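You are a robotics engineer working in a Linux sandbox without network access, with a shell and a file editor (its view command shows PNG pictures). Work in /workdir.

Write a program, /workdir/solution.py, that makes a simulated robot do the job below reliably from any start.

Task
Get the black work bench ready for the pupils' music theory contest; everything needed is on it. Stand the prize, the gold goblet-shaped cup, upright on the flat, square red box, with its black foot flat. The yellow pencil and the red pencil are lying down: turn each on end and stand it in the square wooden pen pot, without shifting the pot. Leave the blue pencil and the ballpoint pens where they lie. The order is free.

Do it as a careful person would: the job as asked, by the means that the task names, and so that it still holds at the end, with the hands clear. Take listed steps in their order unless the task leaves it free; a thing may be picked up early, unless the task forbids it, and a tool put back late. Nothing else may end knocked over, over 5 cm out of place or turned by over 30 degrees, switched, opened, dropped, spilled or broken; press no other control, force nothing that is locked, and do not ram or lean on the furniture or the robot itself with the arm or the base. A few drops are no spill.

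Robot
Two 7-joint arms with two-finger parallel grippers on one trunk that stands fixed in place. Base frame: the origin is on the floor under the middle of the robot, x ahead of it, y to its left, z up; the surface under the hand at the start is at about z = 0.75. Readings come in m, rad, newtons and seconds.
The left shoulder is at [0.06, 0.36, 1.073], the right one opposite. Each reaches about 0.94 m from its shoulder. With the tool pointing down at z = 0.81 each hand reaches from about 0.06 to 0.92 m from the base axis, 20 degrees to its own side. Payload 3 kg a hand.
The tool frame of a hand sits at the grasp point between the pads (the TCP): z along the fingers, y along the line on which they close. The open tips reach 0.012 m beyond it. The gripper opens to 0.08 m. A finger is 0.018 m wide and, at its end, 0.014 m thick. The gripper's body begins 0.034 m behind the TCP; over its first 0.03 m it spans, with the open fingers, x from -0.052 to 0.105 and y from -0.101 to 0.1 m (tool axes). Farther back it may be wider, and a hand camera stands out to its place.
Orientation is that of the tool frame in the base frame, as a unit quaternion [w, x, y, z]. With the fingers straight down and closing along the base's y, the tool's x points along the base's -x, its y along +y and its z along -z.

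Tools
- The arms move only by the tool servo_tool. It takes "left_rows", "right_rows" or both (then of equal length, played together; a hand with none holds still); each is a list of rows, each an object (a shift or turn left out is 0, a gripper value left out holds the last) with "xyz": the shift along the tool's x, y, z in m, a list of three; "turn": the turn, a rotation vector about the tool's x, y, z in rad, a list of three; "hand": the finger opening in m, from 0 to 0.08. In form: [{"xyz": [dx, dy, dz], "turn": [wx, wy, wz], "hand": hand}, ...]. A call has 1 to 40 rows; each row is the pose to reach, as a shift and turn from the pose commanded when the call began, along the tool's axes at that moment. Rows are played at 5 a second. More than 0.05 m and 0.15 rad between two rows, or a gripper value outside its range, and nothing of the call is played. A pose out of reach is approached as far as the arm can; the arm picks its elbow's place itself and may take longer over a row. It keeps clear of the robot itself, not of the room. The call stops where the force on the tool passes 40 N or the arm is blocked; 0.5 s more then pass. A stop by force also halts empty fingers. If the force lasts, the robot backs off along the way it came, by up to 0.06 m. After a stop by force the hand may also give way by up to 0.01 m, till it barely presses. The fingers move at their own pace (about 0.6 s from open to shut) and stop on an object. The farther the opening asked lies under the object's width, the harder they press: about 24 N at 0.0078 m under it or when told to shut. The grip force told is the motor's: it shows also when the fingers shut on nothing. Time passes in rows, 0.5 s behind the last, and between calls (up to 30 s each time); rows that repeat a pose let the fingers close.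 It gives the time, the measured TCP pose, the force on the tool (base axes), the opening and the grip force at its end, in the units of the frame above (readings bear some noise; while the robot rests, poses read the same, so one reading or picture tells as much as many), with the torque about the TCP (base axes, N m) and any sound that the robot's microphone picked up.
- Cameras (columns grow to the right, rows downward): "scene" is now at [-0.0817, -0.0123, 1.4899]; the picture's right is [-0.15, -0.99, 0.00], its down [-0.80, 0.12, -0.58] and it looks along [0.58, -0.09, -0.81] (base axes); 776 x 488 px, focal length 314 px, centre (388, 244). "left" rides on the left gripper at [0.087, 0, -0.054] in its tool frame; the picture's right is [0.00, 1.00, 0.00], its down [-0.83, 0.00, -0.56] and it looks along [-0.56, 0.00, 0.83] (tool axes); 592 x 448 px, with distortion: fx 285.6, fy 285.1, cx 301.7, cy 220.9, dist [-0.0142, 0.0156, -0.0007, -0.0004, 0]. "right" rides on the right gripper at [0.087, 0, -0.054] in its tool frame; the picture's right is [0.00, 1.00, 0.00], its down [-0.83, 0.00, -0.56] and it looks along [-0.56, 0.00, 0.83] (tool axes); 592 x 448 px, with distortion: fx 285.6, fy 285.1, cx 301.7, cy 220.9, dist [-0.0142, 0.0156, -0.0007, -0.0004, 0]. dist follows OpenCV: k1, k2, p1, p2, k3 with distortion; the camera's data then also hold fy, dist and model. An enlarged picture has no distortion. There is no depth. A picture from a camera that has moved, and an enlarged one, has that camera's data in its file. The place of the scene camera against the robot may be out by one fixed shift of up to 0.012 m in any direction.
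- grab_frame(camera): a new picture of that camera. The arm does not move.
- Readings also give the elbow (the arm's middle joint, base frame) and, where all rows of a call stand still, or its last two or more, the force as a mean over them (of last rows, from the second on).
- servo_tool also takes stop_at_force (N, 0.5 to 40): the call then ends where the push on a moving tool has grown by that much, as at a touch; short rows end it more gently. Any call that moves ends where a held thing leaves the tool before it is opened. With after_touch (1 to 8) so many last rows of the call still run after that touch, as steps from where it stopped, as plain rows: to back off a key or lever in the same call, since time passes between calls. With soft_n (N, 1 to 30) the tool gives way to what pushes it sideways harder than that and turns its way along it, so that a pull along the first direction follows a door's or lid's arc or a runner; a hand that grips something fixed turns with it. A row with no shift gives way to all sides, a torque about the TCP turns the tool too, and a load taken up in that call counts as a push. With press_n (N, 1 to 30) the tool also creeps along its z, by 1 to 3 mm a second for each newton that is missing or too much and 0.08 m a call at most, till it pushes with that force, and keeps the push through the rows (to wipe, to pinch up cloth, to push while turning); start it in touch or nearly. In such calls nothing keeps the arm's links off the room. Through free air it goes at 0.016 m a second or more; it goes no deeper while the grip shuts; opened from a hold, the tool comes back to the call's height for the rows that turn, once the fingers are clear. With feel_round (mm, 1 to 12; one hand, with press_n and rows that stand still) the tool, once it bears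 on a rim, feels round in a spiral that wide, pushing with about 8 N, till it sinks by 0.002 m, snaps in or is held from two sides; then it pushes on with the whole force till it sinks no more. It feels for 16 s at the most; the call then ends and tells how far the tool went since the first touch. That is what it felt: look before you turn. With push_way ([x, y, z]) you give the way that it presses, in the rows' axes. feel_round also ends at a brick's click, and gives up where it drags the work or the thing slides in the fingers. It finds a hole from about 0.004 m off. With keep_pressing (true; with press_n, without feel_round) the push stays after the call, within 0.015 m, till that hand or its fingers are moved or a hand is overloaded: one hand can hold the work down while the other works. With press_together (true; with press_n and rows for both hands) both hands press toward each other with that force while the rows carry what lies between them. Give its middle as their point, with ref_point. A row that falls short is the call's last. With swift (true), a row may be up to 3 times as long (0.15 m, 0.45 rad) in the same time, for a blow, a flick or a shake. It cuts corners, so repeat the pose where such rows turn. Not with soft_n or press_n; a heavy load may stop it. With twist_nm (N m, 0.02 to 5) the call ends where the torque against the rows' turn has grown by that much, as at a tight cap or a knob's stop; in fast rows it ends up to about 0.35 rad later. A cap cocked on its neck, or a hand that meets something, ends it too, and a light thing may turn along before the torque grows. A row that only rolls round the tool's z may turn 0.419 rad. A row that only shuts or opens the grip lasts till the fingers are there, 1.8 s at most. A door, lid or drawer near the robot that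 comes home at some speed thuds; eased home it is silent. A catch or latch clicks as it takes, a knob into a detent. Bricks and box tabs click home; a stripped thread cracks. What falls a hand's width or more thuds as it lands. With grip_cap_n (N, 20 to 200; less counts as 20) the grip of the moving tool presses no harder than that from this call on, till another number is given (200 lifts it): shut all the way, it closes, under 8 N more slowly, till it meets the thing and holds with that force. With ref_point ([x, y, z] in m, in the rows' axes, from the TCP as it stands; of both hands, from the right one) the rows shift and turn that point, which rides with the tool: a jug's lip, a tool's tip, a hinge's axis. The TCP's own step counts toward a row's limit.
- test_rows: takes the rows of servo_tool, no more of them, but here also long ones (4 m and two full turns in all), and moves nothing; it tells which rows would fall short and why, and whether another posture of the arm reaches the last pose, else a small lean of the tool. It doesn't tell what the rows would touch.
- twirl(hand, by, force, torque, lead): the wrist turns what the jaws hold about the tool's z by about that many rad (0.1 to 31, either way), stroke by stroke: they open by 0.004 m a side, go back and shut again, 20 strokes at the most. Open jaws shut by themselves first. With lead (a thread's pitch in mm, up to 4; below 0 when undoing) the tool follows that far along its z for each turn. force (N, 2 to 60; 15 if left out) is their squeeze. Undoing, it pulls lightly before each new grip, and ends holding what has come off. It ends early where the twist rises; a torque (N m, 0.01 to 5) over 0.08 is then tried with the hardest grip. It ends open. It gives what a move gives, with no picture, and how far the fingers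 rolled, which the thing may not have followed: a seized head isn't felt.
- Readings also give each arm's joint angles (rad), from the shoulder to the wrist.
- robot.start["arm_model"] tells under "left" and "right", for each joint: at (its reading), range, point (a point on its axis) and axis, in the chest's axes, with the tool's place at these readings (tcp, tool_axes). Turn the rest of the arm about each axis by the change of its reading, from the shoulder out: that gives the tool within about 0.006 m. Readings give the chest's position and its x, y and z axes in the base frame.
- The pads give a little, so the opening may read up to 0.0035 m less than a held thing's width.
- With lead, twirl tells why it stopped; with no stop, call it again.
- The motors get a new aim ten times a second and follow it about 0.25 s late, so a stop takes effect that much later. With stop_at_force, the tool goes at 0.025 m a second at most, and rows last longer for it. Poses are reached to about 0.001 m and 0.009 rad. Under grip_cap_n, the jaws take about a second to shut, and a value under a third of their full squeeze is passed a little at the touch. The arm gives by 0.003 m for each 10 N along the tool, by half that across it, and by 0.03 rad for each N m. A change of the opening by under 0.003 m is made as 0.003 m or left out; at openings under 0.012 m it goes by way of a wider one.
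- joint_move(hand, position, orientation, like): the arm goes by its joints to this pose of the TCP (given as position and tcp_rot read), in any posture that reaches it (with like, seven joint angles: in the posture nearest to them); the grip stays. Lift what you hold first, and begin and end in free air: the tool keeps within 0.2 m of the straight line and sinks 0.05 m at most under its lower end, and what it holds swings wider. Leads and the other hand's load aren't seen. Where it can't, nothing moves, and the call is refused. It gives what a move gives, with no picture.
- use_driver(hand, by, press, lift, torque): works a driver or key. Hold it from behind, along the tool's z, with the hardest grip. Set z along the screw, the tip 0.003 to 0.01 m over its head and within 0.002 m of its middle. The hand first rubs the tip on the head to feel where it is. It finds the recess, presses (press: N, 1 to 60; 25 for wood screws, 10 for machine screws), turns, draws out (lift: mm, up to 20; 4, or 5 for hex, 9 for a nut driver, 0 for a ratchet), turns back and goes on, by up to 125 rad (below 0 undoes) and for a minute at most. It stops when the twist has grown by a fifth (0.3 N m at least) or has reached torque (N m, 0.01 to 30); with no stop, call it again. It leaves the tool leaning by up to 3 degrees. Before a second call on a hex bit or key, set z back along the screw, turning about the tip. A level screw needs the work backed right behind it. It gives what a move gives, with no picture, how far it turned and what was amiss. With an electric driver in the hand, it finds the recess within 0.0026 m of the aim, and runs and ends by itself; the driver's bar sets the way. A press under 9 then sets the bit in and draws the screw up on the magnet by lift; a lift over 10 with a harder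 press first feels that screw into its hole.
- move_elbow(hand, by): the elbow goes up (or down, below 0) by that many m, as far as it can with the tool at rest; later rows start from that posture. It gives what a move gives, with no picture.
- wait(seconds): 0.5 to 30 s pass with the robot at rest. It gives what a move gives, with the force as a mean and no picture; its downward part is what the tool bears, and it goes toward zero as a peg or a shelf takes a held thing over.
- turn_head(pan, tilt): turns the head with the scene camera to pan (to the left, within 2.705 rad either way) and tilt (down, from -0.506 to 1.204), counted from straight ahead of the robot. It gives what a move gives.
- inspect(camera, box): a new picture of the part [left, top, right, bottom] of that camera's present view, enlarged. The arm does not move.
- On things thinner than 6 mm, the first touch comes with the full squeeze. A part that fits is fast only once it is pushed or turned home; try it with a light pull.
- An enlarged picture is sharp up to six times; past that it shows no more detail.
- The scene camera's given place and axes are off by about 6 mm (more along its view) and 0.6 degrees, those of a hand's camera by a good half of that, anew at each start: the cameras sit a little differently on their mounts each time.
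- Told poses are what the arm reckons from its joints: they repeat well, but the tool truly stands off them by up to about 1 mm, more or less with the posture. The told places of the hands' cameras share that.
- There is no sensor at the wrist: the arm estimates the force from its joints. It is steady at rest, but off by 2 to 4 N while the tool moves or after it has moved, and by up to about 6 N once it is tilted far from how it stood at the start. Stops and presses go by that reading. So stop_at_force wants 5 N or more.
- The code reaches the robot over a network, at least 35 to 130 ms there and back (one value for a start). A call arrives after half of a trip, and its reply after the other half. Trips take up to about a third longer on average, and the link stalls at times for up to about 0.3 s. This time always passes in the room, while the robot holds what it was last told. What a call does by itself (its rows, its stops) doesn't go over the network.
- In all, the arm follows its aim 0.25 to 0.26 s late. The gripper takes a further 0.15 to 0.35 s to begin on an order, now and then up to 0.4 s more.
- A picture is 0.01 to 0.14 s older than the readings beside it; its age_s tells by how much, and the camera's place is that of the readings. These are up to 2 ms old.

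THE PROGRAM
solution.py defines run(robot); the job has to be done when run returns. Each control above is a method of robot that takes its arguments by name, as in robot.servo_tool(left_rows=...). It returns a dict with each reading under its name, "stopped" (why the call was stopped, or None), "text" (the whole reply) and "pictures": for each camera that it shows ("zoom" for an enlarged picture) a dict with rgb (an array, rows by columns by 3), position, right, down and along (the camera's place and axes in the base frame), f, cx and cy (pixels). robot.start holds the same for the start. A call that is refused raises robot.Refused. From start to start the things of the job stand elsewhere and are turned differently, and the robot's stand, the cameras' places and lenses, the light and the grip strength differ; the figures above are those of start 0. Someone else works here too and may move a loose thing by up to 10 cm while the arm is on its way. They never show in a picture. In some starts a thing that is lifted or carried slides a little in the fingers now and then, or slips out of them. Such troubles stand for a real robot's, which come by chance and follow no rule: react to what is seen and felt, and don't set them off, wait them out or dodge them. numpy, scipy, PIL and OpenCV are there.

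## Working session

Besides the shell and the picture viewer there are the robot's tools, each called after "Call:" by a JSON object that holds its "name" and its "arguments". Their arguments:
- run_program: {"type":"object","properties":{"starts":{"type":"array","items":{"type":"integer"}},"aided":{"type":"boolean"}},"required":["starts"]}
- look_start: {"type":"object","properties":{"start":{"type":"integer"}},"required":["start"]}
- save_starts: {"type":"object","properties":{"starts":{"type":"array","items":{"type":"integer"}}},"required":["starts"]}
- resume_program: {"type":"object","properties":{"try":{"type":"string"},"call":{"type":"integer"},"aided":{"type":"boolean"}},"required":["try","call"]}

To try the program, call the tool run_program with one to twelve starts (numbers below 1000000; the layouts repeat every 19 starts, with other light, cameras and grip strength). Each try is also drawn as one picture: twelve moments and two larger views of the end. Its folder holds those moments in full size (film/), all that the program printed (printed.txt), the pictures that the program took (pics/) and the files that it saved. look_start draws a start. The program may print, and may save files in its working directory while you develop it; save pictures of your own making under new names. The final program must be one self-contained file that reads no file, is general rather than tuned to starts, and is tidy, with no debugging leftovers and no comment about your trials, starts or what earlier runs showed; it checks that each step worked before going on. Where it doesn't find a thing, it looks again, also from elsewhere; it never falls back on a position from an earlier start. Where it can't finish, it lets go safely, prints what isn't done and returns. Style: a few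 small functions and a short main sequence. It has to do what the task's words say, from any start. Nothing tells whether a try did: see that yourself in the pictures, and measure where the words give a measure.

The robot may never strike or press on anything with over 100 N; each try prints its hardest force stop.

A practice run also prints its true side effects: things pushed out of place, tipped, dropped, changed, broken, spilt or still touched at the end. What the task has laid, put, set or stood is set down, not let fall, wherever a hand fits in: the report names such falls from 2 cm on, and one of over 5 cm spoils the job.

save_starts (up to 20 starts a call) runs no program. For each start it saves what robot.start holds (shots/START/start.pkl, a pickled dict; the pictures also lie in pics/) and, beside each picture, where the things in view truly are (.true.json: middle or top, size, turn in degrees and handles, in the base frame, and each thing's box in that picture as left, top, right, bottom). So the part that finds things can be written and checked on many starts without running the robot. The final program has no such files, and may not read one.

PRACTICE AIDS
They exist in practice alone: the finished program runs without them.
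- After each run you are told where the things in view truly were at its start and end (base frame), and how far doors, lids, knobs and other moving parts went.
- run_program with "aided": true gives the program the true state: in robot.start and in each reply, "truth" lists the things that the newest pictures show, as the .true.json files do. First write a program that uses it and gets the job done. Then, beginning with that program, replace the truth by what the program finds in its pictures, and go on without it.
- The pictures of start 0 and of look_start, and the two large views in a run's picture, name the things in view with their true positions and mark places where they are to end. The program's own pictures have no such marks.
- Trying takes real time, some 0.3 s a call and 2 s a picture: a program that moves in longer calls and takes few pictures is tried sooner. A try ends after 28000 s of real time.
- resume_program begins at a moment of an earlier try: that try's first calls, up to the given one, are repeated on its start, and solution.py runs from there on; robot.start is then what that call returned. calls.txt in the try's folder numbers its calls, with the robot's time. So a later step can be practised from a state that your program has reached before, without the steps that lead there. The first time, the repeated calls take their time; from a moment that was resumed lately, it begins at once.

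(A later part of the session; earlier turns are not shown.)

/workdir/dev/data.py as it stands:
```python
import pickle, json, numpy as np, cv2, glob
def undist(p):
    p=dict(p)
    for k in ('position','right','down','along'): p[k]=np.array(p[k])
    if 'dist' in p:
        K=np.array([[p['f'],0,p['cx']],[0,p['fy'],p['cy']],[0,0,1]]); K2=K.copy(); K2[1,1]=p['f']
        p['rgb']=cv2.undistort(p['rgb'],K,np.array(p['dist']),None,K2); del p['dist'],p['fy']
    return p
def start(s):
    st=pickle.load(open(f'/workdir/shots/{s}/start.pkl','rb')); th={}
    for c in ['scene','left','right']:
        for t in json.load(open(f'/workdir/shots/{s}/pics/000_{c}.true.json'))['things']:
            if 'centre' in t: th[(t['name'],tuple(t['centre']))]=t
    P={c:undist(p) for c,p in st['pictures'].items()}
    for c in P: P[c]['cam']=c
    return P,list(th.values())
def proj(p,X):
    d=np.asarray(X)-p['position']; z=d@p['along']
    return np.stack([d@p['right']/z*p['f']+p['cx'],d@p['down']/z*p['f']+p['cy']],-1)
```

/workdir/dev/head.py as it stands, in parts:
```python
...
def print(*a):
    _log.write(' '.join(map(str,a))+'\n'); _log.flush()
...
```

View /tmp/a.png

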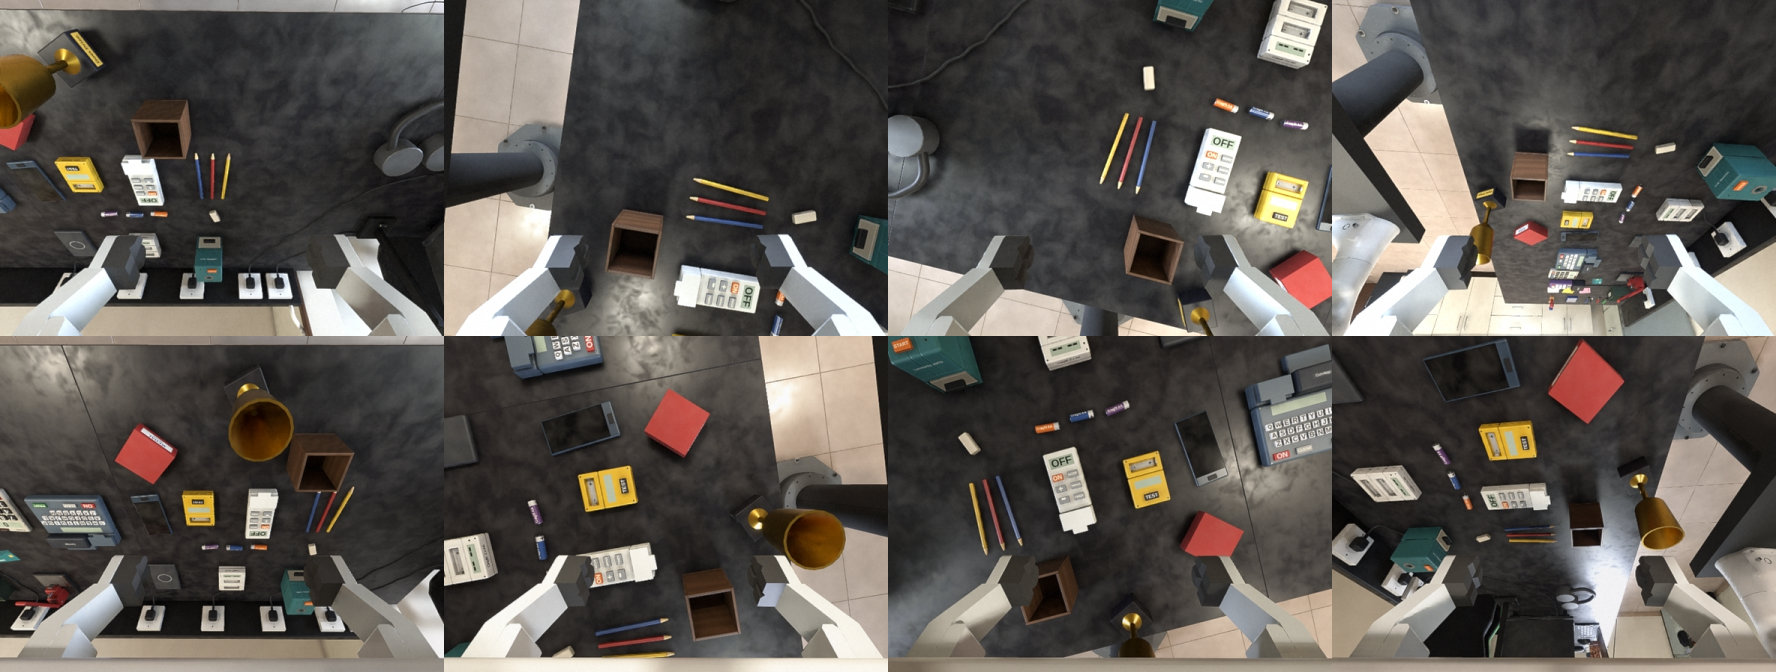

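View /tmp/b.png

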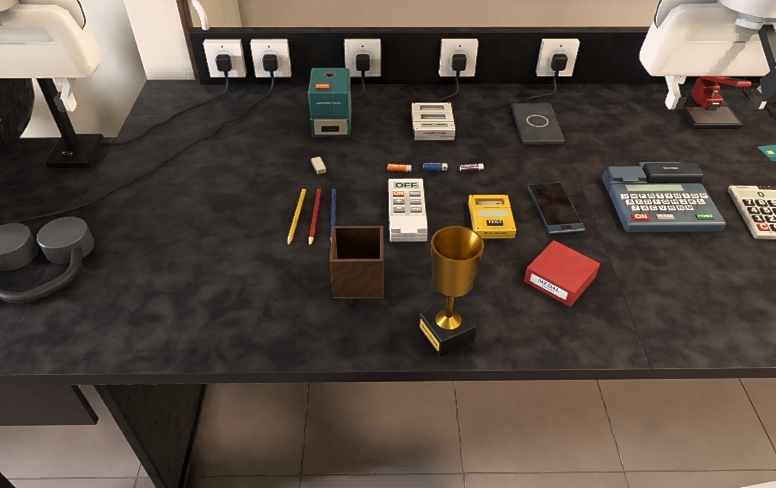

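```bash
cd /workdir && cp dev/vision.py dev/vision_old.py && cat > dev/vision.py <<'EOF'
"""Stand the gold cup on the red box, and the yellow and the red pencil in the pen pot."""
from itertools import combinations, product

import cv2
import numpy as np
from scipy.optimize import least_squares, minimize
from scipy.spatial.transform import Rotation as Rot

BENCH = 0.75
UP = np.array([0.0, 0.0, 1.0])
CUP_H, CUP_R = 0.2, 0.036
BOX_H, BOX_HALF = 0.035, 0.045
POT_H, POT_HALF, POT_FLOOR = 0.09, 0.0425, 0.005
PAINT, CONE, PENCIL_R = 0.143, 0.017, 0.0037  # a pencil's painted length, bare tip and radius

# hue range in degrees, saturation range, least brightness
COLOURS = {"red": ((-14, 11), (0.38, 0.95), 0.08), "yellow": ((39, 72), (0.33, 0.95), 0.25),
           "gold": ((18, 54), (0.55, 1.2), 0.05), "wood": ((13, 34), (0.3, 0.8), 0.02)}


# ---------------------------------------------------------------- pictures

def unit(v):
    return v / (np.linalg.norm(v, axis=-1, keepdims=True) + 1e-12)


def band(x, low, high, soft):
    return np.clip(np.minimum(x - low, high - x) / soft + 0.5, 0, 1)


def grid(low, high, step, z):
    x, y = np.meshgrid(np.arange(low[0], high[0], step), np.arange(low[1], high[1], step), indexing="ij")
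    return np.dstack([x, y, np.full_like(x, z)])


class View:
    """An undistorted picture as maps of colours, with its camera's pose."""

    def __init__(self, camera, picture):
        self.camera, self.f, self.centre = camera, picture["f"], np.array([picture["cx"], picture["cy"]])
        self.told = np.array(picture["position"]), np.array([picture[k] for k in ("right", "down", "along")])
        self.origin, self.axes = self.told
        rgb = cv2.GaussianBlur(picture["rgb"].astype(np.float32) / 255, (0, 0), 0.7)
        top, low = rgb.max(2), rgb.min(2)
        greys = rgb[(top > 0.08) & (top < 0.5) & (low > 0.65 * top)]
        if len(greys) > 500:
            rgb /= np.median(greys / greys.mean(1, keepdims=True), 0)
        hue, sat, val = cv2.split(cv2.cvtColor(rgb, cv2.COLOR_RGB2HSV))
        hue = (hue + 180) % 360 - 180
        self.maps = {name: band(hue, *h, 5) * band(sat, *s, 0.12) * band(val, v, 9, v)
                     for name, (h, s, v) in COLOURS.items()}
        self.maps["grey"] = rgb.mean(2)
        self.maps["warm"] = (rgb[..., 0] - rgb[..., 2]) / (rgb[..., 0] + rgb[..., 2] + 0.15)

    def correct(self, error):
        """Allow for a mounting error: a shift and a turn in the camera's own axes."""
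        self.origin = self.told[0] + error[:3] @ self.told[1]
        self.axes = Rot.from_rotvec(error[3:]).as_matrix() @ self.told[1]
        return self

    def project(self, points):
        local = (points - self.origin) @ self.axes.T
        return local[..., :2] / np.maximum(local[..., 2:], 1e-3) * self.f + self.centre

    def rays(self, pixels):
        return unit((pixels - self.centre) / self.f @ self.axes[:2] + self.axes[2])

    def read(self, name, pixels):
        """Values of a map at pixels; NaN outside the picture."""
        rows = pixels.astype(np.float32).reshape(-1, pixels.shape[-2], 2)
        return cv2.remap(self.maps[name], rows, None, cv2.INTER_LINEAR, borderValue=np.nan).reshape(pixels.shape[:-1])

    def sample(self, name, points):
        return self.read(name, self.project(points))


def from_above(view, plane):
    """The fine detail of a picture laid on a plane, and where the picture covers the plane."""
    top = view.sample("grey", plane)
    seen, top = np.uint8(np.isfinite(top)), cv2.GaussianBlur(np.nan_to_num(top), (0, 0), 1.0)
    detail = top - cv2.GaussianBlur(top, (0, 0), 8)
    detail /= np.sqrt(cv2.GaussianBlur(detail ** 2, (0, 0), 12)) + 0.02
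    return np.uint8(np.clip(128 + 50 * detail, 0, 255)), cv2.erode(seen, np.ones((21, 21)))


def matches(views):
    """For each pair of views, the pixels that show the same details on the bench."""
    plane = grid((0.4, -0.5), (1.1, 0.5), 0.001, BENCH + 0.012)
    for (a, top_a, seen_a), (b, top_b, seen_b) in combinations([(v, *from_above(v, plane)) for v in views], 2):
        here = cv2.goodFeaturesToTrack(top_a, 300, 0.03, 8, mask=seen_a & seen_b, blockSize=7)
        if here is None:
            continue
        there, _, error = cv2.calcOpticalFlowPyrLK(top_a, top_b, here, None, winSize=(17, 17), maxLevel=2)
        back = cv2.calcOpticalFlowPyrLK(top_b, top_a, there, None, winSize=(17, 17), maxLevel=2)[0]
        good = (np.linalg.norm(back - here, axis=2)[:, 0] < 0.3) & (error[:, 0] < 16)
        here, there = (plane[0, 0] + p[good, 0] @ [[0, 0.001, 0], [0.001, 0, 0]] for p in (here, there))
        yield a, a.project(here), b, b.project(there)


def calibrate(views):
    """The mounting error of each camera: the one that makes the rays of matched details meet."""
    pairs, cameras = list(matches(views)), sorted({view.camera for view in views})
    usual = np.array([0.005] * 3 + [0.008] * 3)

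    def gaps(x, scale):
        for view in views:
            view.correct(x.reshape(-1, 6)[cameras.index(view.camera)] * usual)
        gap = np.concatenate([unit(np.cross(a.rays(pa), b.rays(pb))) @ (a.origin - b.origin) for a, pa, b, pb in pairs])
        return np.r_[np.sign(gap) * np.sqrt(np.log1p((gap / scale) ** 2)), x]

    x = np.zeros(6 * len(cameras))
    for scale in (0.003, 0.0005):
        x = least_squares(gaps, x, args=[scale], ftol=1e-5).x
    return dict(zip(cameras, x.reshape(-1, 6) * usual))


# ---------------------------------------------------------------- finding things

def ring(radius, z):
    turns = np.linspace(0, 2 * np.pi, 32, endpoint=False)
    return np.column_stack([radius * np.cos(turns), radius * np.sin(turns), np.full(32, z)])


def block(half, height):
    return np.array(list(product((-half, half), (-half, half), (0, height))))


BOWL = np.vstack([ring(CUP_R, CUP_H), ring(0.0305, 0.122), ring(0.006, 0.1)])
BOX, POT = block(BOX_HALF, BOX_H), block(POT_HALF, POT_H)


def contrast(corners, view, colour, reach):
    """How much more of a colour lies within reach inside a convex body's outline than outside it."""
    hull = cv2.convexHull(view.project(corners).astype(np.float32))[:, 0].astype(float)
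    hull = np.vstack([hull, hull[:1]])
    run = np.r_[0, np.cumsum(np.linalg.norm(np.diff(hull, axis=0), axis=1))]
    edge = np.column_stack([np.interp(np.linspace(0, run[-1], 121), run, hull[:, k]) for k in (0, 1)])
    along = np.diff(edge, axis=0)
    out = unit(along[:, ::-1] * [1, -1]) * max(1.5, reach * view.f / np.linalg.norm(corners.mean(0) - view.origin))
    values = view.read(colour, edge[:-1] + along / 2 + np.linspace(-1, 1, 6)[:, None, None] * out)
    return np.nansum(values[:3].mean(0) - values[3:].mean(0)) / 120


def climb(score, x, steps):
    """The parameters near x with the best score."""
    options = {"initial_simplex": x + np.vstack([0 * x, np.diag(steps)]), "xatol": min(steps) / 20, "fatol": 1e-3}
    return minimize(lambda p: -score(p), x, method="Nelder-Mead", options=options).x


def find_upright(shape, colour, views, z=BENCH):
    """(x, y, turn) of a body that stands at height z, and how well it fits each view."""
    def fits(p, colour, reach):
        corners = Rot.from_rotvec(UP * p[2]).apply(shape) + [p[0], p[1], z]
        return [contrast(corners, view, colour, reach) for view in views]

    def refine(p, colour, reach):
        return climb(lambda q: sum(fits(q, colour, reach)), p, np.array([1, 1, 20]) * reach)

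    spots = grid((0.25, -0.6), (0.9, 0.45), 0.01, z).reshape(-1, 3)
    inside = np.random.default_rng(0).dirichlet(np.full(len(shape), 2 / len(shape)), 40) @ shape
    cover = np.nansum([view.sample(colour, spots[:, None] + inside) for view in views], (0, 2))
    guesses = []
    for _ in range(3):
        spot = spots[cover.argmax()]
        cover[np.linalg.norm(spots - spot, axis=1) < 0.06] = -1
        guesses += [refine(np.r_[spot[:2], turn], colour, 0.015) for turn in (0, 0.8)]
    pose = max(guesses, key=lambda p: sum(fits(p, colour, 0.015)))
    pose = refine(refine(pose, "warm", 0.005), "warm", 0.002)
    return pose, fits(pose, colour, 0.008)


def inside_pot(points, pot, margin=0.0):
    local = (points - [pot[0], pot[1], BENCH]) @ Rot.from_rotvec(UP * pot[2]).as_matrix()
    return (np.abs(local[..., :2]).max(-1) < POT_HALF + margin) & (local[..., 2] < POT_H + margin)


def stripe(ends, view, colour, pot):
    """How much more of a colour lies on segments (..., 2, 3) than beside them, outside the pot."""
    axis = np.diff(ends, axis=-2)
    points = ends[..., :1, :] + np.linspace(0.01, 0.99, 30)[:, None] * axis
    side = unit(np.cross(axis, points - view.origin))
    left, on_left, on_right, right = (view.sample(colour, points + d * side) for d in (-0.006, -0.0018, 0.0018, 0.006))
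    shown = ~inside_pot(points, pot)
    return np.nansum(shown * ((on_left + on_right) / 2 - np.maximum(left, right)), -1) / np.maximum(shown.sum(-1), 10)


def slender_patches(view, colour):
    """The rays through both ends of the longest slender patches of a colour."""
    found = []
    for outline in cv2.findContours(np.uint8(view.maps[colour] > 0.4), cv2.RETR_EXTERNAL, cv2.CHAIN_APPROX_NONE)[0]:
        middle = outline[:, 0].mean(0)
        axes = np.linalg.svd(outline[:, 0] - middle, full_matrices=False)[2]
        spread = (outline[:, 0] - middle) @ axes.T
        if np.ptp(spread[:, 0]) > max(12, 3 * np.ptp(spread[:, -1])):
            found.append((len(outline), middle + np.outer([spread[:, 0].min(), spread[:, 0].max()], axes[0])))
    return [view.rays(ends) for _, ends in sorted(found, key=lambda patch: -patch[0])[:5]]


def find_pencil(colour, views, pot):
    """Both ends of a pencil's paint, wherever it is, and how well it fits each view."""
    def fit(ends):
        return sum(stripe(ends, view, colour, pot) for view in views) - 0.2 * ends[..., 2].mean(-1)

    def whole(ends):
        return ends.mean(0) + np.outer([-PAINT / 2, PAINT / 2], unit(ends[1] - ends[0]))

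    heights = np.array(list(product(BENCH + PENCIL_R + np.arange(0, 0.3, 0.006), repeat=2)))
    guesses = []
    for view in views:
        for rays in slender_patches(view, colour):
            pieces = view.origin + rays * ((heights - view.origin[2]) / rays[:, 2])[..., None]
            pieces = pieces[np.linalg.norm(pieces[:, 1] - pieces[:, 0], axis=1) < PAINT + 0.015]
            if len(pieces):
                ends = whole(pieces[fit(pieces).argmax()])
                slid = ends + np.linspace(-0.5, 0.5, 73)[:, None, None] * (ends[1] - ends[0])
                guesses.append(slid[(fit(slid) - 9 * (slid[..., 2].min(1) < BENCH - 0.005)).argmax()])
    if not guesses:
        return None, [0]
    ends = whole(climb(lambda p: fit(whole(p.reshape(2, 3))), max(guesses, key=fit).ravel(), [0.003] * 6).reshape(2, 3))
    return ends, [stripe(ends, view, colour, pot) for view in views]
EOF
cat > dev/t1.py <<'EOF'
import sys,time; sys.path.insert(0,'/workdir/dev')
from data import *; from vision import *
np.set_printoptions(precision=1,suppress=True,linewidth=200)
def q2(q): return '/'.join('%d'%(100*x) for x in q)
Z=pickle.load(open('runs/006_start12/z.pkl','rb'))
sets=[(12,[View(p['cam'],p) for p in Z if p['tag']=='cal'],None)]
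for s in (11,2,4,7,10,12):
    S=[undist(p) for p in pickle.load(open(f'runs/004_start{s}/p.pkl','rb'))]
    sets.append((s,[View(p['cam'],p) for p in S if p['tag']=='cal']+[View('scene',start(s)[0]['scene'])],S))
for s,V,S in sets:
    P,T=start(s)
    t=time.time(); fx=calibrate(V); print(s,'%.1fs'%(time.time()-t),*[(c,f[:3]*1000,np.degrees(f[3:])) for c,f in fx.items()])
    for v in V: v.correct(fx[v.camera])
    G=[('all',V)]+[(c[0],[v for v in V if v.camera==c]) for c in ('left','right','scene')]
    for name,shape,col in (('cup trophy',BOWL,'gold'),('medal box',BOX,'red'),('pen pot',POT,'wood')):
        tr=[t for t in T if t['name']==name][0]; o=name
        for lab,vs in G:
            t=time.time(); x,q=find_upright(shape,col,vs)
            o+=' | %s %s %.1f q%s'%(lab,(x[:2]-tr['centre'][:2])*1000,(np.degrees(x[2])-tr['yaw']+45)%90-45,q2(q) if lab=='all' else '')
            if lab=='all': pot=x; o+=' %.1fs'%(time.time()-t)
        if name=='cup trophy' and S:
            for tag in ('cup','cup2'):
                p=[p for p in S if p['tag']==tag][0]; x,q=find_upright(shape,col,[View('right',p).correct(fx['right'])])
                o+=' | %s %s q%s'%(tag,(x[:2]-tr['centre'][:2])*1000,q2(q))
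        print('  ',o)
    pens=sorted([t for t in T if t['name']=='pencil'],key=lambda t:-t['centre'][1])
    for col,tr in zip(('yellow','red'),pens):
        t=time.time(); e,q=find_pencil(col,V,pot)
        d=e[1]-e[0]
        print('  ',col,(e.mean(0)-tr['centre'])*1000,'yaw %.1f'%((np.degrees(np.arctan2(d[1],d[0]))-tr['yaw']+90)%180-90),'dz %.1f'%(d[2]*1000),q2(q),'%.1fs'%(time.time()-t))
EOF
python3 dev/t1.py
```

```text
12 1.4s ('left', array([ 0.9, -1.2, -2.6]), array([-0.2, -0.3, -0.2])) ('right', array([ 0.6,  4.4, -7.3]), array([-0.1,  0.3, -0.2])) ('scene', array([  4.8,   3.3, -16.5]), array([ 0.5, -0.8, -0.6]))
   cup trophy | all [-1.4 -0.5] -43.0 q63/26/4/0/41/61/67/13/60 0.7s | l [-2.4 -3.2] 2.2 q | r [-1.4 -0.2] -44.1 q | s [ 1.6 -0.4] -38.2 q
   medal box | all [-1.5  1.8] -1.2 q65/25/0/46/68/66/75/58/73 0.7s | l [-1.9  2.8] -2.5 q | r [ 0.5 -0.2] -0.8 q | s [-2.7  2.5] -0.7 q
   pen pot | all [-0.4 -0.9] 0.2 q75/79/58/59/44/79/55/55/44 0.7s | l [-0.6  2.6] -0.2 q | r [-0.3 -1.5] 0.7 q | s [ 3.2 -1.7] -2.1 q
   yellow [11.1 -0.7 -0.7] yaw 0.1 dz 0.3 42/34/60/37/28/58/50/78/44 1.5s
   red [12.7 -0.5 -1.6] yaw -0.4 dz -1.2 7/4/14/26/44/13/40/39/59 1.0s
11 0.9s ('left', array([ 2. , -0.4,  1.2]), array([-0.5,  0.1,  0.1])) ('right', array([ 2.9, -1.2,  6. ]), array([-0.2, -0.1,  0.1])) ('scene', array([3.6, 1.6, 7.7]), array([-0.1, -0.4, -0.4]))
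   cup trophy | all [-0.2 -0.6] 39.4 q52/56/37/70/52/57/67 0.6s | l [-0.3 -2.4] -5.2 q | r [-0.1 -0.4] 1.0 q | s [-3.5 -0.9] -7.5 q | cup [-1.7 -0.3] q68 | cup2 [-3.5 -1.6] q47
   medal box | all [-0.5  2.5] -0.6 q67/30/0/74/0/76/57 0.5s | l [0.7 4.9] -1.0 q | r [0.1 2.1] -0.4 q | s [-3.5  2.3] -1.7 q
   pen pot | all [0.  0.1] 0.3 q57/54/80/52/49/49/66 0.5s | l [0.1 1.5] 0.0 q | r [ 0.2 -2.4] 0.6 q | s [-3.8  0.4] 0.9 q
   yellow [11.7 -1.2 -2.3] yaw 0.3 dz 0.3 36/89/44/62/69/56/44 1.0s
   red [ -0.1 -55.4  50.5] yaw 3.0 dz -6.9 0/0/0/77/70/0/0 0.7s
2 0.9s ('left', array([  3.1,  -1.3, -10.3]), array([-0.3, -0. ,  0.3])) ('right', array([-2.7, -2.2, 10.5]), array([-0. , -0.5, -0. ])) ('scene', array([-0.8,  3.1, -2.9]), array([ 0.3, -0.2,  0.1]))
   cup trophy | all [ 0.1 -1.1] -28.9 q58/44/43/45/54/73/59 0.6s | l [ 0.7 -0.8] -39.7 q | r [-0.  -0.8] 14.9 q | s [-3.9 -3.3] 10.8 q | cup [31.9 19.2] q14 | cup2 [-3.7 -2.8] q60
   medal box | all [1.6 0.5] -0.2 q56/79/55/44/58/76/47 0.6s | l [0.4 2.7] -0.6 q | r [ 1.6 -2. ] -0.1 q | s [-4.6  2.1] -2.4 q
   pen pot | all [-0.2 -0.7] -0.2 q66/54/67/45/29/78/59 0.5s | l [-0.2  3.5] -1.3 q | r [-0.1 -1.6] 0.7 q | s [-2.3  1.8] 1.8 q
   yellow [11.7 -1.1 -2.4] yaw 0.3 dz 0.5 41/75/38/55/39/54/65 0.9s
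   red [ -1.3 -61.3  65.3] yaw -7.8 dz 22.9 0/0/0/75/57/0/0 0.7s
4 0.9s ('left', array([0.9, 3.3, 0.2]), array([-0. ,  0.3, -0.1])) ('right', array([ 2.3,  2.8, -1.9]), array([ 0.5,  0.2, -0.4])) ('scene', array([-7.6, -7.5,  1.3]), array([-0.3, -0.2,  0.2]))
   cup trophy | all [-0.8  1.2] -8.2 q30/61/12/60/67/68/69 0.6s | l [-1.4 -5.8] 43.4 q | r [-0.8  1.7] 30.6 q | s [4.8 0.2] -21.4 q | cup [1.3 0.8] q63 | cup2 [2.6 0.5] q71
   medal box | all [-1.1  0.3] -1.0 q79/64/29/60/0/83/65 0.5s | l [-1.6  0.7] -1.1 q | r [-0.6  0.2] -1.0 q | s [ 1.8 -4.3] -2.7 q
   pen pot | all [0.1 0.9] -0.2 q74/73/80/65/69/86/74 0.6s | l [0.4 0.9] -0.1 q | r [-0.5  0.6] 0.4 q | s [ 2.4 -0.1] -2.9 q
   yellow [ 8.7 -2.   5.4] yaw 0.1 dz 0.4 86/97/57/57/57/61/48 1.2s
   red [ 9.1 -0.8  3.8] yaw -0.5 dz 0.7 49/66/7/64/31/16/2 0.7s
7 0.9s ('left', array([ 2.9, -0.2, 10. ]), array([-0.1,  0.3, -0. ])) ('right', array([ 0.2, -1.7,  2.4]), array([-0.3, -0.4, -0.1])) ('scene', array([  0. ,  -1.6, -18.4]), array([-0., -0., -0.]))
   cup trophy | all [-1.2 -0.9] 42.2 q40/36/15/51/23/53/76 0.6s | l [-1.2 -0.5] -27.7 q | r [-0.5 -1.5] 9.9 q | s [-2.9 -0.2] 19.1 q | cup [138.  -99.4] q25 | cup2 [-3.  1.] q40
   medal box | all [0.  2.9] -0.6 q32/37/0/65/0/82/60 0.6s | l [-0.2  6.4] -1.7 q | r [0.6 2.1] -0.4 q | s [-2.6  3.2] -0.7 q
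   pen pot | all [ 0.2 -0.1] 0.3 q62/52/58/68/51/75/67 0.5s | l [0.8 3.4] -0.1 q | r [ 0.4 -1.7] 0.8 q | s [-2.6 -1.3] -2.9 q
   yellow [ 44.7  45.6 193.6] yaw -28.2 dz 126.4 99/0/0/0/0/0/0 1.3s
   red [  3.5 -59.2  62.3] yaw -10.3 dz 29.0 0/0/0/77/65/0/0 0.7s
10 0.9s ('left', array([ 3. ,  1.2, -5.4]), array([ 0.1, -0.3,  0. ])) ('right', array([-0.3, -3.9, 10.1]), array([0.4, 0. , 0.6])) ('scene', array([-7.2,  1.2,  9.1]), array([ 0.1,  0.1, -0.3]))
   cup trophy | all [-0.3  0.6] -26.6 q49/60/62/49/35/36/61 0.6s | l [1.5 1.9] -36.7 q | r [-0.7  0.4] -37.9 q | s [-1.6 -0.1] -38.2 q | cup [-1.6 -0.5] q59 | cup2 [-5.   2.1] q54
   medal box | all [ 1.7 -0.5] -0.1 q59/55/65/74/89/75/51 0.5s | l [0.7 4.6] 0.4 q | r [ 2.3 -1.3] -0.0 q | s [-2.7 -2.2] -0.7 q
   pen pot | all [0.2 3.1] 0.9 q73/68/51/30/39/42/26 0.5s | l [-0.2  3.7] 0.5 q | r [ 0.3 -7.1] 1.1 q | s [2.8 7.1] 9.8 q
   yellow [10.8  0.9 -3.3] yaw 0.4 dz 0.1 93/99/63/61/70/56/47 1.1s
   red [-11.2 -63.2  50.9] yaw 10.9 dz -20.0 0/0/0/63/57/-1/0 0.7s
12 1.0s ('left', array([ 2.1, -3.5,  0.8]), array([-0.2, -0.1, -0.1])) ('right', array([ 0. ,  2.2, -4.9]), array([-0.1,  0.3, -0.2])) ('scene', array([ 3. , -0.7, -1.6]), array([-0. , -0.6,  0.4]))
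   cup trophy | all [ 0.2 -1.2] -16.0 q52/42/31/53/55/59/5 0.5s | l [ 0.3 -1.3] -37.6 q | r [ 0.2 -1.3] -17.2 q | s [20.3  5.9] 38.9 q | cup [-1.9 -0. ] q67 | cup2 [-2.5 -0.1] q48
   medal box | all [-1.5  2.4] 0.1 q19/57/23/70/0/60/-1 0.5s | l [-1.5  5.7] -1.7 q | r [-1.4  0.8] -1.1 q | s [49.8 -9.6] -3.0 q
   pen pot | all [0.2 0.7] -0.7 q43/51/74/43/46/66/17 0.6s | l [0.4 3.4] -0.4 q | r [-0.2 -2.6] -0.1 q | s [16.   5.2] -0.1 q
   yellow [ 8.7 -0.3 -3.8] yaw 0.1 dz 0.3 61/79/48/73/78/69/-22 1.3s
   red [  42.5 -651.8  236.6] yaw -39.5 dz -49.5 0/0/0/0/0/99/0 1.2s
```

```bash
cd /workdir && cat > dev/t3.py <<'EOF'
import sys,time; sys.path.insert(0,'/workdir/dev')
from data import *; from vision import *
rows=[]
for s in (11,2,7,10,12):
    S=[undist(p) for p in pickle.load(open(f'runs/004_start{s}/p.pkl','rb'))]
    P,T=start(s); S=[p for p in S if p['tag']=='cal']+[P['scene']]
    pens=sorted([t for t in T if t['name']=='pencil'],key=lambda t:-t['centre'][1])
    row=[]
    for p in S:
        v=View('x',p); c=v.project(np.array(pens[1]['centre']))
        m=(np.dstack([v.maps['red'],v.maps['yellow'],v.maps['wood']])*255).astype(np.uint8)
        row.append(np.hstack([cv2.resize(cv2.getRectSubPix(i,(70,70),tuple(map(float,c))),None,fx=2,fy=2,interpolation=cv2.INTER_NEAREST) for i in (p['rgb'],m)]))
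    rows.append(np.hstack(row[:3]+row[4:]))
cv2.imwrite('/tmp/a.png',np.vstack(rows)[...,::-1])
EOF
python3 dev/t3.py
```

```text
(no output)
```

View /tmp/a.png

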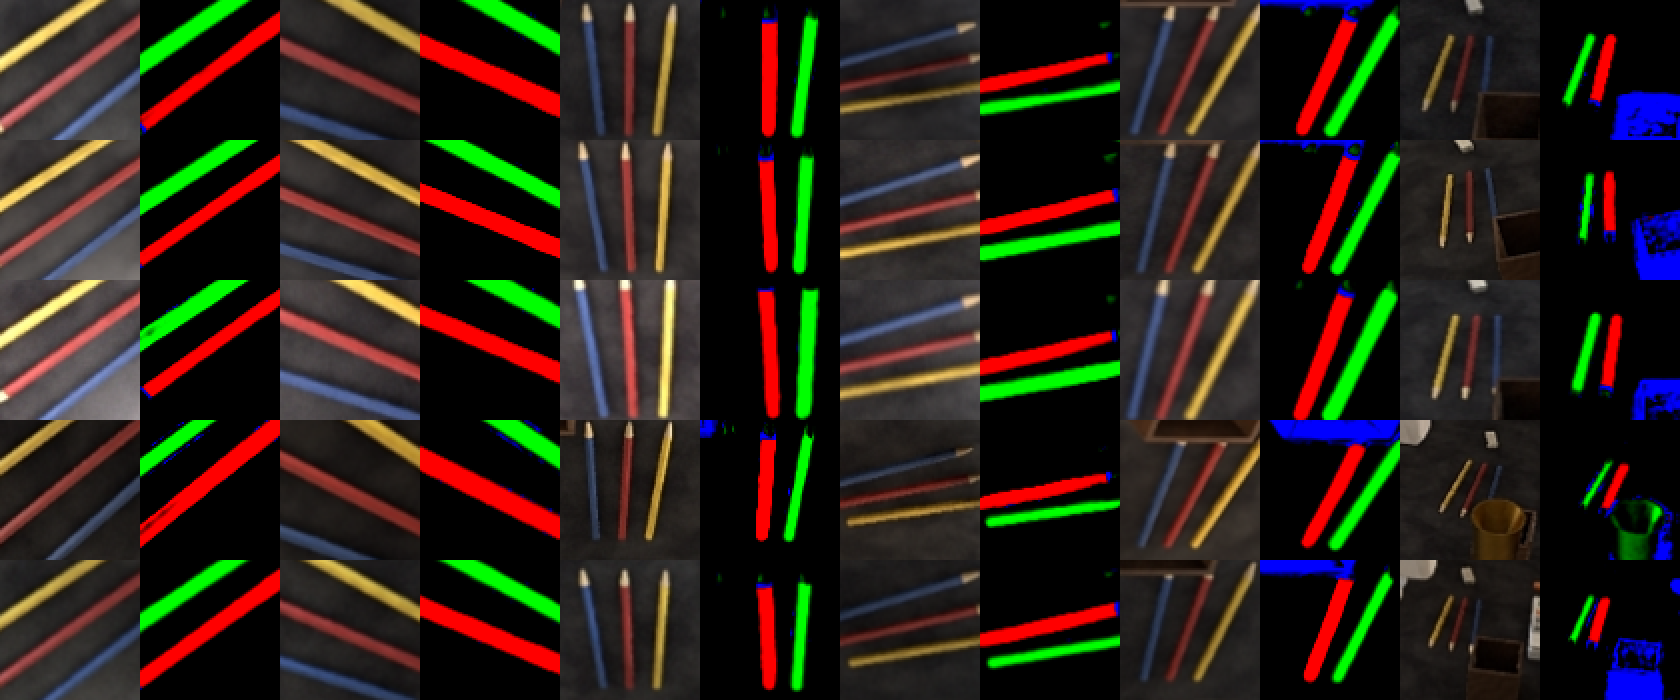

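```bash
cd /workdir && python3 - <<'EOF'
import re
s=open('dev/vision.py').read()
s=s.replace('PAINT, CONE, PENCIL_R = 0.143, 0.017, 0.0037','PAINT, CONE, PENCIL_R = 0.14, 0.02, 0.0037')
s=s.replace('''# hue range in degrees, saturation range, least brightness
COLOURS = {"red": ((-14, 11), (0.38, 0.95), 0.08), "yellow": ((39, 72), (0.33, 0.95), 0.25),
           "gold": ((18, 54), (0.55, 1.2), 0.05), "wood": ((13, 34), (0.3, 0.8), 0.02)}''','''# hue range in degrees, saturation range, and the chroma from which a pixel counts in full
COLOURS = {"red": ((-14, 11), (0.3, 0.95), 0.2), "yellow": ((37, 72), (0.3, 0.95), 0.25),
           "gold": ((18, 54), (0.55, 1.2), 0.05), "wood": ((13, 34), (0.3, 0.8), 0.02)}''')
s=s.replace('''band(val, v, 9, v)
                     for name, (h, s, v) in''','''np.minimum(sat * val / chroma, 1)
                     for name, (h, s, chroma) in''')
s=s.replace('np.array([picture["cx"], picture["cy"]])','np.array([picture["cx"], picture["cy"]]) - 0.5')
s=s.replace('(-0.006, -0.0018, 0.0018, 0.006)','(-0.01, -0.0025, 0.0025, 0.01)')
s=s.replace('BENCH + PENCIL_R + np.arange(0, 0.3, 0.006)','BENCH + np.arange(0, 0.3, 0.005)')
open('dev/vision.py','w').write(s)
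EOF
python3 dev/t1.py | grep -v -e medal -e "pen pot" -e "cup tro" | cut -c1-150
```

```text
12 1.6s ('left', array([ 0.4, -1.6, -2.8]), array([-0.2, -0.2, -0.2])) ('right', array([-0.1,  3.7, -7.4]), array([-0.1,  0.3, -0.1])) ('scene', array
   yellow [ 9.9 -0.8 -0.9] yaw 0.4 dz -1.0 97/95/99/94/99/99/70/97/96 2.1s
   red [12.  -0.2 -1. ] yaw -0.1 dz -0.7 98/98/99/98/99/98/98/85/73 1.6s
11 1.0s ('left', array([ 1.5, -1. ,  1.5]), array([-0.6,  0.2,  0.1])) ('right', array([ 2.3, -1.4,  6.5]), array([-0.3, -0.1,  0.1])) ('scene', array
   yellow [ 9.8 -1.1 -3.4] yaw 0.4 dz -0.0 100/99/95/78/90/99/79 1.3s
   red [10.6 -0.4 -3.9] yaw 0.1 dz 0.2 99/99/97/75/79/98/68 1.0s
2 1.0s ('left', array([  2.3,  -1.5, -10.3]), array([-0.4,  0. ,  0.3])) ('right', array([-3.3, -1.8, 10.4]), array([-0.1, -0.4, -0. ])) ('scene', arr
   yellow [10.3 -0.6 -2.7] yaw 0.2 dz -0.2 99/99/98/99/99/99/87 1.3s
   red [10.8 -0.4 -2.7] yaw -0.2 dz -1.1 99/99/99/95/99/98/71 0.9s
4 1.0s ('left', array([0.3, 2.6, 0.4]), array([-0.1,  0.3, -0.1])) ('right', array([ 2. ,  2.4, -1.4]), array([ 0.4,  0.3, -0.4])) ('scene', array([-5
   yellow [ 8.1 -1.7  4.3] yaw 0.2 dz 0.2 99/100/97/74/97/99/88 1.5s
   red [ 9.8 -1.   4.2] yaw -0.3 dz 0.8 98/99/96/69/86/96/82 1.1s
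7 1.1s ('left', array([ 2.2, -1.1, 10.6]), array([-0.1,  0.3,  0. ])) ('right', array([-0.3, -2.5,  3.3]), array([-0.4, -0.4, -0.1])) ('scene', array(
   yellow [11.4 -0.2 -5.4] yaw 0.2 dz 0.6 99/100/99/99/99/98/81 1.6s
   red [11.2  0.1 -5.2] yaw 0.0 dz -0.2 99/99/99/91/99/99/87 0.9s
10 1.0s ('left', array([ 2.4,  0.5, -5.1]), array([ 0.1, -0.3,  0. ])) ('right', array([-0.8, -4.3, 10.7]), array([0.3, 0.1, 0.6])) ('scene', array([-
   yellow [ 9.2  1.4 -4.9] yaw 0.5 dz 0.3 99/99/96/82/91/99/56 1.6s
   red [11.5  1.8 -5.1] yaw -0.1 dz -0.1 94/99/96/80/80/98/45 1.1s
12 1.7s ('left', array([ 1.7, -4.5,  1.6]), array([-0.2, -0.1, -0.1])) ('right', array([-0.6,  1.6, -4. ]), array([-0.1,  0.3, -0.2])) ('scene', array
   yellow [11.  -0.8 -5. ] yaw 0.2 dz -0.4 99/99/95/96/93/97/43 1.1s
   red [11.5 -0.3 -5.5] yaw -0.4 dz 0.5 99/99/96/92/84/93/35 1.0s
```

```bash
cd /workdir && python3 - <<'EOF'
s=open('dev/vision.py').read()
a=s.index('def calibrate'); b=s.index('# ---------------------------------------------------------------- finding')
s=s[:a]+'''def ray_gaps(a, pixels_a, b, pixels_b):
    """The angles by which the rays of matched pixels miss each other."""
    rays_a, rays_b, base = a.rays(pixels_a), b.rays(pixels_b), b.origin - a.origin
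    sweep_a, sweep_b = np.cross(base, rays_a), np.cross(base, rays_b)
    return (sweep_a * rays_b).sum(1) / np.sqrt((sweep_a ** 2 + sweep_b ** 2).sum(1))


def calibrate(views):
    """The mounting error of each camera: the one that makes the rays of matched details meet."""
    pairs, cameras = list(matches(views)), sorted({view.camera for view in views})
    usual = np.array([0.005] * 3 + [0.008] * 3)

    def misfit(x, scale):
        for view in views:
            view.correct(x.reshape(-1, 6)[cameras.index(view.camera)] * usual)
        gaps = np.concatenate([ray_gaps(*pair) for pair in pairs]) / scale
        return np.r_[np.sign(gaps) * np.sqrt(np.log1p(gaps ** 2)), x]

    x = np.zeros(6 * len(cameras))
    for scale in (0.005, 0.001):
        x = least_squares(misfit, x, args=[scale], ftol=1e-5).x
    return dict(zip(cameras, x.reshape(-1, 6) * usual))


'''+s[b:]
open('dev/vision.py','w').write(s)
EOF
python3 dev/t1.py | grep -v -e "  red" | cut -c1-210
```

```text
12 1.6s ('left', array([ 0.3, -1.6, -2.8]), array([-0.2, -0.2, -0.2])) ('right', array([-0. ,  3.7, -7.5]), array([-0.1,  0.3, -0.1])) ('scene', array([  4.8,   4.5, -16.9]), array([ 0.4, -0.8, -0.5]))
   cup trophy | all [-1.3 -0.8] 34.6 q64/27/4/0/41/63/66/13/59 0.7s | l [-2.5 -3.6] -43.1 q | r [-1.3 -0.5] -21.5 q | s [ 1.2 -0.5] -38.0 q
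   medal box | all [-1.4  1.5] -0.9 q68/23/0/45/70/63/72/50/76 0.7s | l [-1.8  2.5] -2.2 q | r [-0.9  1.2] -0.7 q | s [-2.7  2.4] -0.7 q
   pen pot | all [-0.5 -0.9] 0.2 q75/80/58/58/44/79/55/55/44 0.7s | l [-0.7  2.5] -0.2 q | r [-0.5 -1.5] 0.8 q | s [ 3.  -1.5] -1.8 q
   yellow [10.5 -0.8 -1. ] yaw 0.3 dz -1.1 97/96/99/94/99/99/69/97/96 2.1s
11 1.1s ('left', array([ 1.4, -0.8,  1.2]), array([-0.6,  0.1,  0.1])) ('right', array([ 2.3, -1.1,  6.2]), array([-0.3, -0.1,  0.1])) ('scene', array([2.8, 1.3, 7.5]), array([-0.1, -0.3, -0.3]))
   cup trophy | all [-0.  -0.8] 24.2 q53/57/37/69/51/57/67 0.6s | l [-0.6 -2.3] -39.1 q | r [ 0.2 -0.6] -43.9 q | s [-3.4 -0.7] 26.1 q | cup [-1.7 -0.7] q68 | cup2 [-3.5 -2.3] q47
   medal box | all [-0.3  2.8] -0.8 q65/27/0/74/0/65/56 0.6s | l [0.9 5.1] -0.1 q | r [0.3 2. ] -0.4 q | s [-3.3  2.4] -1.7 q
   pen pot | all [-0.1  0. ] 0.4 q56/54/80/51/48/48/65 0.6s | l [-0.1  1.5] -0.0 q | r [ 0.2 -2.4] 0.9 q | s [-4.5  0.6] 1.2 q
   yellow [10.3 -1.1 -3.1] yaw 0.4 dz -0.2 100/99/95/78/90/99/80 1.2s
2 0.9s ('left', array([  2.3,  -1.8, -10.1]), array([-0.4, -0. ,  0.3])) ('right', array([-3.3, -2. , 10.7]), array([-0.1, -0.4,  0. ])) ('scene', array([-0.3,  3. , -1.8]), array([ 0.2, -0. ,  0.2]))
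   cup trophy | all [ 0.3 -1. ] -29.4 q57/43/45/44/54/73/59 0.6s | l [ 0.8 -0.6] -17.6 q | r [ 0.3 -0.8] -29.0 q | s [-4.1 -3.5] -28.8 q | cup [32.  18.8] q14 | cup2 [-3.6 -3.3] q60
   medal box | all [1.6 0.5] -0.2 q61/83/65/48/62/75/54 0.6s | l [0.8 2.6] -0.8 q | r [ 1.8 -1.7] 0.1 q | s [-4.3  1.8] -2.3 q
   pen pot | all [-0.2 -0.8] -0.1 q65/55/68/44/28/79/58 0.6s | l [-0.2  3.5] -1.3 q | r [ 0.  -1.8] 0.9 q | s [-2.4  1.8] 1.9 q
   yellow [10.3 -0.7 -3.1] yaw 0.3 dz -0.5 100/99/98/99/99/99/87 1.3s
4 1.0s ('left', array([0.4, 2.3, 0.7]), array([-0.1,  0.3, -0.1])) ('right', array([ 1.7,  2.1, -1. ]), array([ 0.4,  0.2, -0.5])) ('scene', array([-5.3, -6.5,  1.9]), array([-0.4, -0. ,  0.1]))
   cup trophy | all [-0.8  0.9] -18.7 q30/65/13/66/67/73/72 0.6s | l [-1.7 -5.1] 6.9 q | r [-0.8  1.3] 40.1 q | s [3.3 0.4] -10.3 q | cup [0.7 0.5] q63 | cup2 [1.2 0.4] q72
   medal box | all [-0.9  1.9] -0.6 q69/62/24/59/0/80/69 0.5s | l [-1.5  1.6] -0.8 q | r [-0.6  1.2] -0.6 q | s [0.5 4.3] 0.5 q
   pen pot | all [-0.1  0.7] -0.0 q73/72/81/64/67/86/74 0.6s | l [0. 1.] -0.1 q | r [-0.4  0.1] 0.6 q | s [ 1.3 -0.5] -2.9 q
   yellow [ 8.4 -1.7  3.6] yaw 0.2 dz 0.5 99/100/97/75/97/99/88 1.5s
7 1.2s ('left', array([ 2.3, -1.2, 10.8]), array([-0.1,  0.3,  0. ])) ('right', array([-0.4, -2.6,  3.5]), array([-0.4, -0.4, -0.1])) ('scene', array([ -0.5,  -1.1, -17.3]), array([-0.1,  0. , -0. ]))
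   cup trophy | all [-1.  -1.1] 20.1 q40/33/14/47/24/52/74 0.7s | l [-1.1 -0.2] 30.5 q | r [-0.2 -2. ] 20.2 q | s [-4.3  0.1] 7.6 q | cup [137.  -99.1] q25 | cup2 [-5.3  1.6] q37
   medal box | all [0.2 3.4] -0.5 q44/38/0/52/0/77/58 0.6s | l [0.3 7.8] -1.7 q | r [0.9 2.5] -0.5 q | s [-3.9  4.1] -0.3 q
   pen pot | all [ 0.3 -0.4] 0.3 q57/48/54/64/46/72/64 0.6s | l [1.  3.8] -0.4 q | r [ 0.6 -2.3] 1.1 q | s [-3.5 -1.2] -2.8 q
   yellow [10.6 -0.2 -5.5] yaw 0.1 dz 0.8 99/100/99/99/99/98/81 1.5s
10 0.9s ('left', array([ 2.3,  0.5, -5.1]), array([ 0.1, -0.3,  0. ])) ('right', array([-0.8, -4.3, 10.7]), array([0.3, 0.1, 0.6])) ('scene', array([-6.9,  0.1,  8.4]), array([ 0.1,  0.2, -0.2]))
   cup trophy | all [-0.2  0.7] 7.3 q49/62/62/48/34/36/61 0.6s | l [1.1 1.9] 11.9 q | r [-0.3 -0.2] 7.1 q | s [-1.1 -0.4] 28.6 q | cup [-1.8 -0.8] q58 | cup2 [-5.8  2.1] q49
   medal box | all [ 2.  -0.6] -0.1 q58/59/64/75/88/77/50 0.5s | l [0.8 4.9] 0.6 q | r [ 2.7 -1.3] -0.1 q | s [-2.8 -2.1] -0.7 q
   pen pot | all [0.1 3. ] 0.9 q70/66/50/29/37/40/26 0.6s | l [-0.3  3.9] 0.4 q | r [ 0.1 -0.6] 1.4 q | s [2.8 6.4] 9.2 q
   yellow [ 9.2  1.3 -4.8] yaw 0.5 dz 0.1 99/99/96/82/91/99/56 1.4s
12 1.2s ('left', array([ 1.6, -5.1,  2.3]), array([-0.2, -0.1, -0.2])) ('right', array([-0.7,  1. , -3.3]), array([-0.1,  0.3, -0.2])) ('scene', array([  5. ,   0. , -12.6]), array([ 0.8, -0.7, -0.4]))
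   cup trophy | all [-0.9 -0.7] -4.5 q52/33/29/49/48/64/65 0.6s | l [0.5 0.1] -3.8 q | r [-1.5 -0.6] 39.7 q | s [-3.  -1.3] 28.5 q | cup [-3.4 -0.4] q65 | cup2 [-5.5 -2.6] q42
   medal box | all [-3.   4.3] 0.3 q19/58/22/46/0/56/43 0.5s | l [-1.4  7.8] -1.0 q | r [-1.1  0.6] -1.1 q | s [-6.3  7.3] -0.3 q
   pen pot | all [ 0.2 -0.6] -0.5 q42/47/63/40/46/66/43 0.6s | l [0.5 4.1] -0.5 q | r [-0.1 -2.7] -0.1 q | s [-9.  -3.5] -0.6 q
   yellow [10.7 -0.5 -6.2] yaw 0.2 dz 0.1 99/99/95/96/93/97/42 1.2s
```

```bash
cd /workdir && cat > dev/t4.py <<'EOF'
import sys,time; sys.path.insert(0,'/workdir/dev')
from data import *; from vision import *
np.set_printoptions(precision=1,suppress=True,linewidth=200)
Z=pickle.load(open('runs/006_start12/z.pkl','rb'))
sets=[(12,[View(p['cam'],p) for p in Z if p['tag']=='cal'],None)]
for s in (11,2,4,7,10,12):
    S=[undist(p) for p in pickle.load(open(f'runs/004_start{s}/p.pkl','rb'))]
    sets.append((s,[View(p['cam'],p) for p in S if p['tag']=='cal']+[View('scene',start(s)[0]['scene'])],S))
for s,V,S in sets:
    for v in V: v.origin,v.axes=v.told
    pairs=list(matches(V))
    fx=calibrate(V)
    for v in V: v.correct(fx[v.camera])
    zs=[];gs=[]
    for a,pa,b,pb in pairs:
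        ra,rb=a.rays(pa),b.rays(pb); n=np.cross(ra,rb)
        t=(np.cross(b.origin-a.origin,rb)*n).sum(1)/(n*n).sum(1)
        zs+=list(a.origin[2]+t*ra[:,2]); gs+=list(ray_gaps(a,pa,b,pb))
    zs=np.array(zs); gs=np.abs(gs)
    print(s,len(zs),'gap med %.5f'%np.median(gs),np.histogram(zs[gs<0.002],np.arange(0.738,0.785,0.002))[0])
print(np.arange(0.738,0.785,0.002)*1000-750)
EOF
python3 dev/t4.py
```

```text
12 1757 gap med 0.00055 [  1   0   1  10  91 433 202  69  76  70  55  92  57  11  20  64 151  83  35  18  34  24   6]
11 1167 gap med 0.00045 [  1   1   9  61 214  36  34  80  63  70  82  36   6  27 112 172  58  20  16   9  12   1   2]
2 1268 gap med 0.00045 [  1   2  13 125 346  94  46  80  55  68  74  16   8  20  65 119  40  15  13   4   7   1   1]
4 1143 gap med 0.00044 [  0   0   0   0   1  13  51  82  25  23  76  45  33  67  34  11  49 143 199  72  31  32  30]
7 1314 gap med 0.00053 [  5  19 111 337  80  48  69  49  60  72  25   9  16  60 145  53  10  17   9   2   5   0   1]
10 1034 gap med 0.00040 [  0   5  37 112  36  31  74  73  42  47  51  11  19  70 162  98  44  13   8  15  15   3   2]
12 947 gap med 0.00057 [  4  28 177 101  39  49  44  31  52  29   6   9  55 120  91  27   1   1   5   1   3   0   0]
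[-12. -10.  -8.  -6.  -4.  -2.   0.   2.   4.   6.   8.  10.  12.  14.  16.  18.  20.  22.  24.  26.  28.  30.  32.  34.]
```

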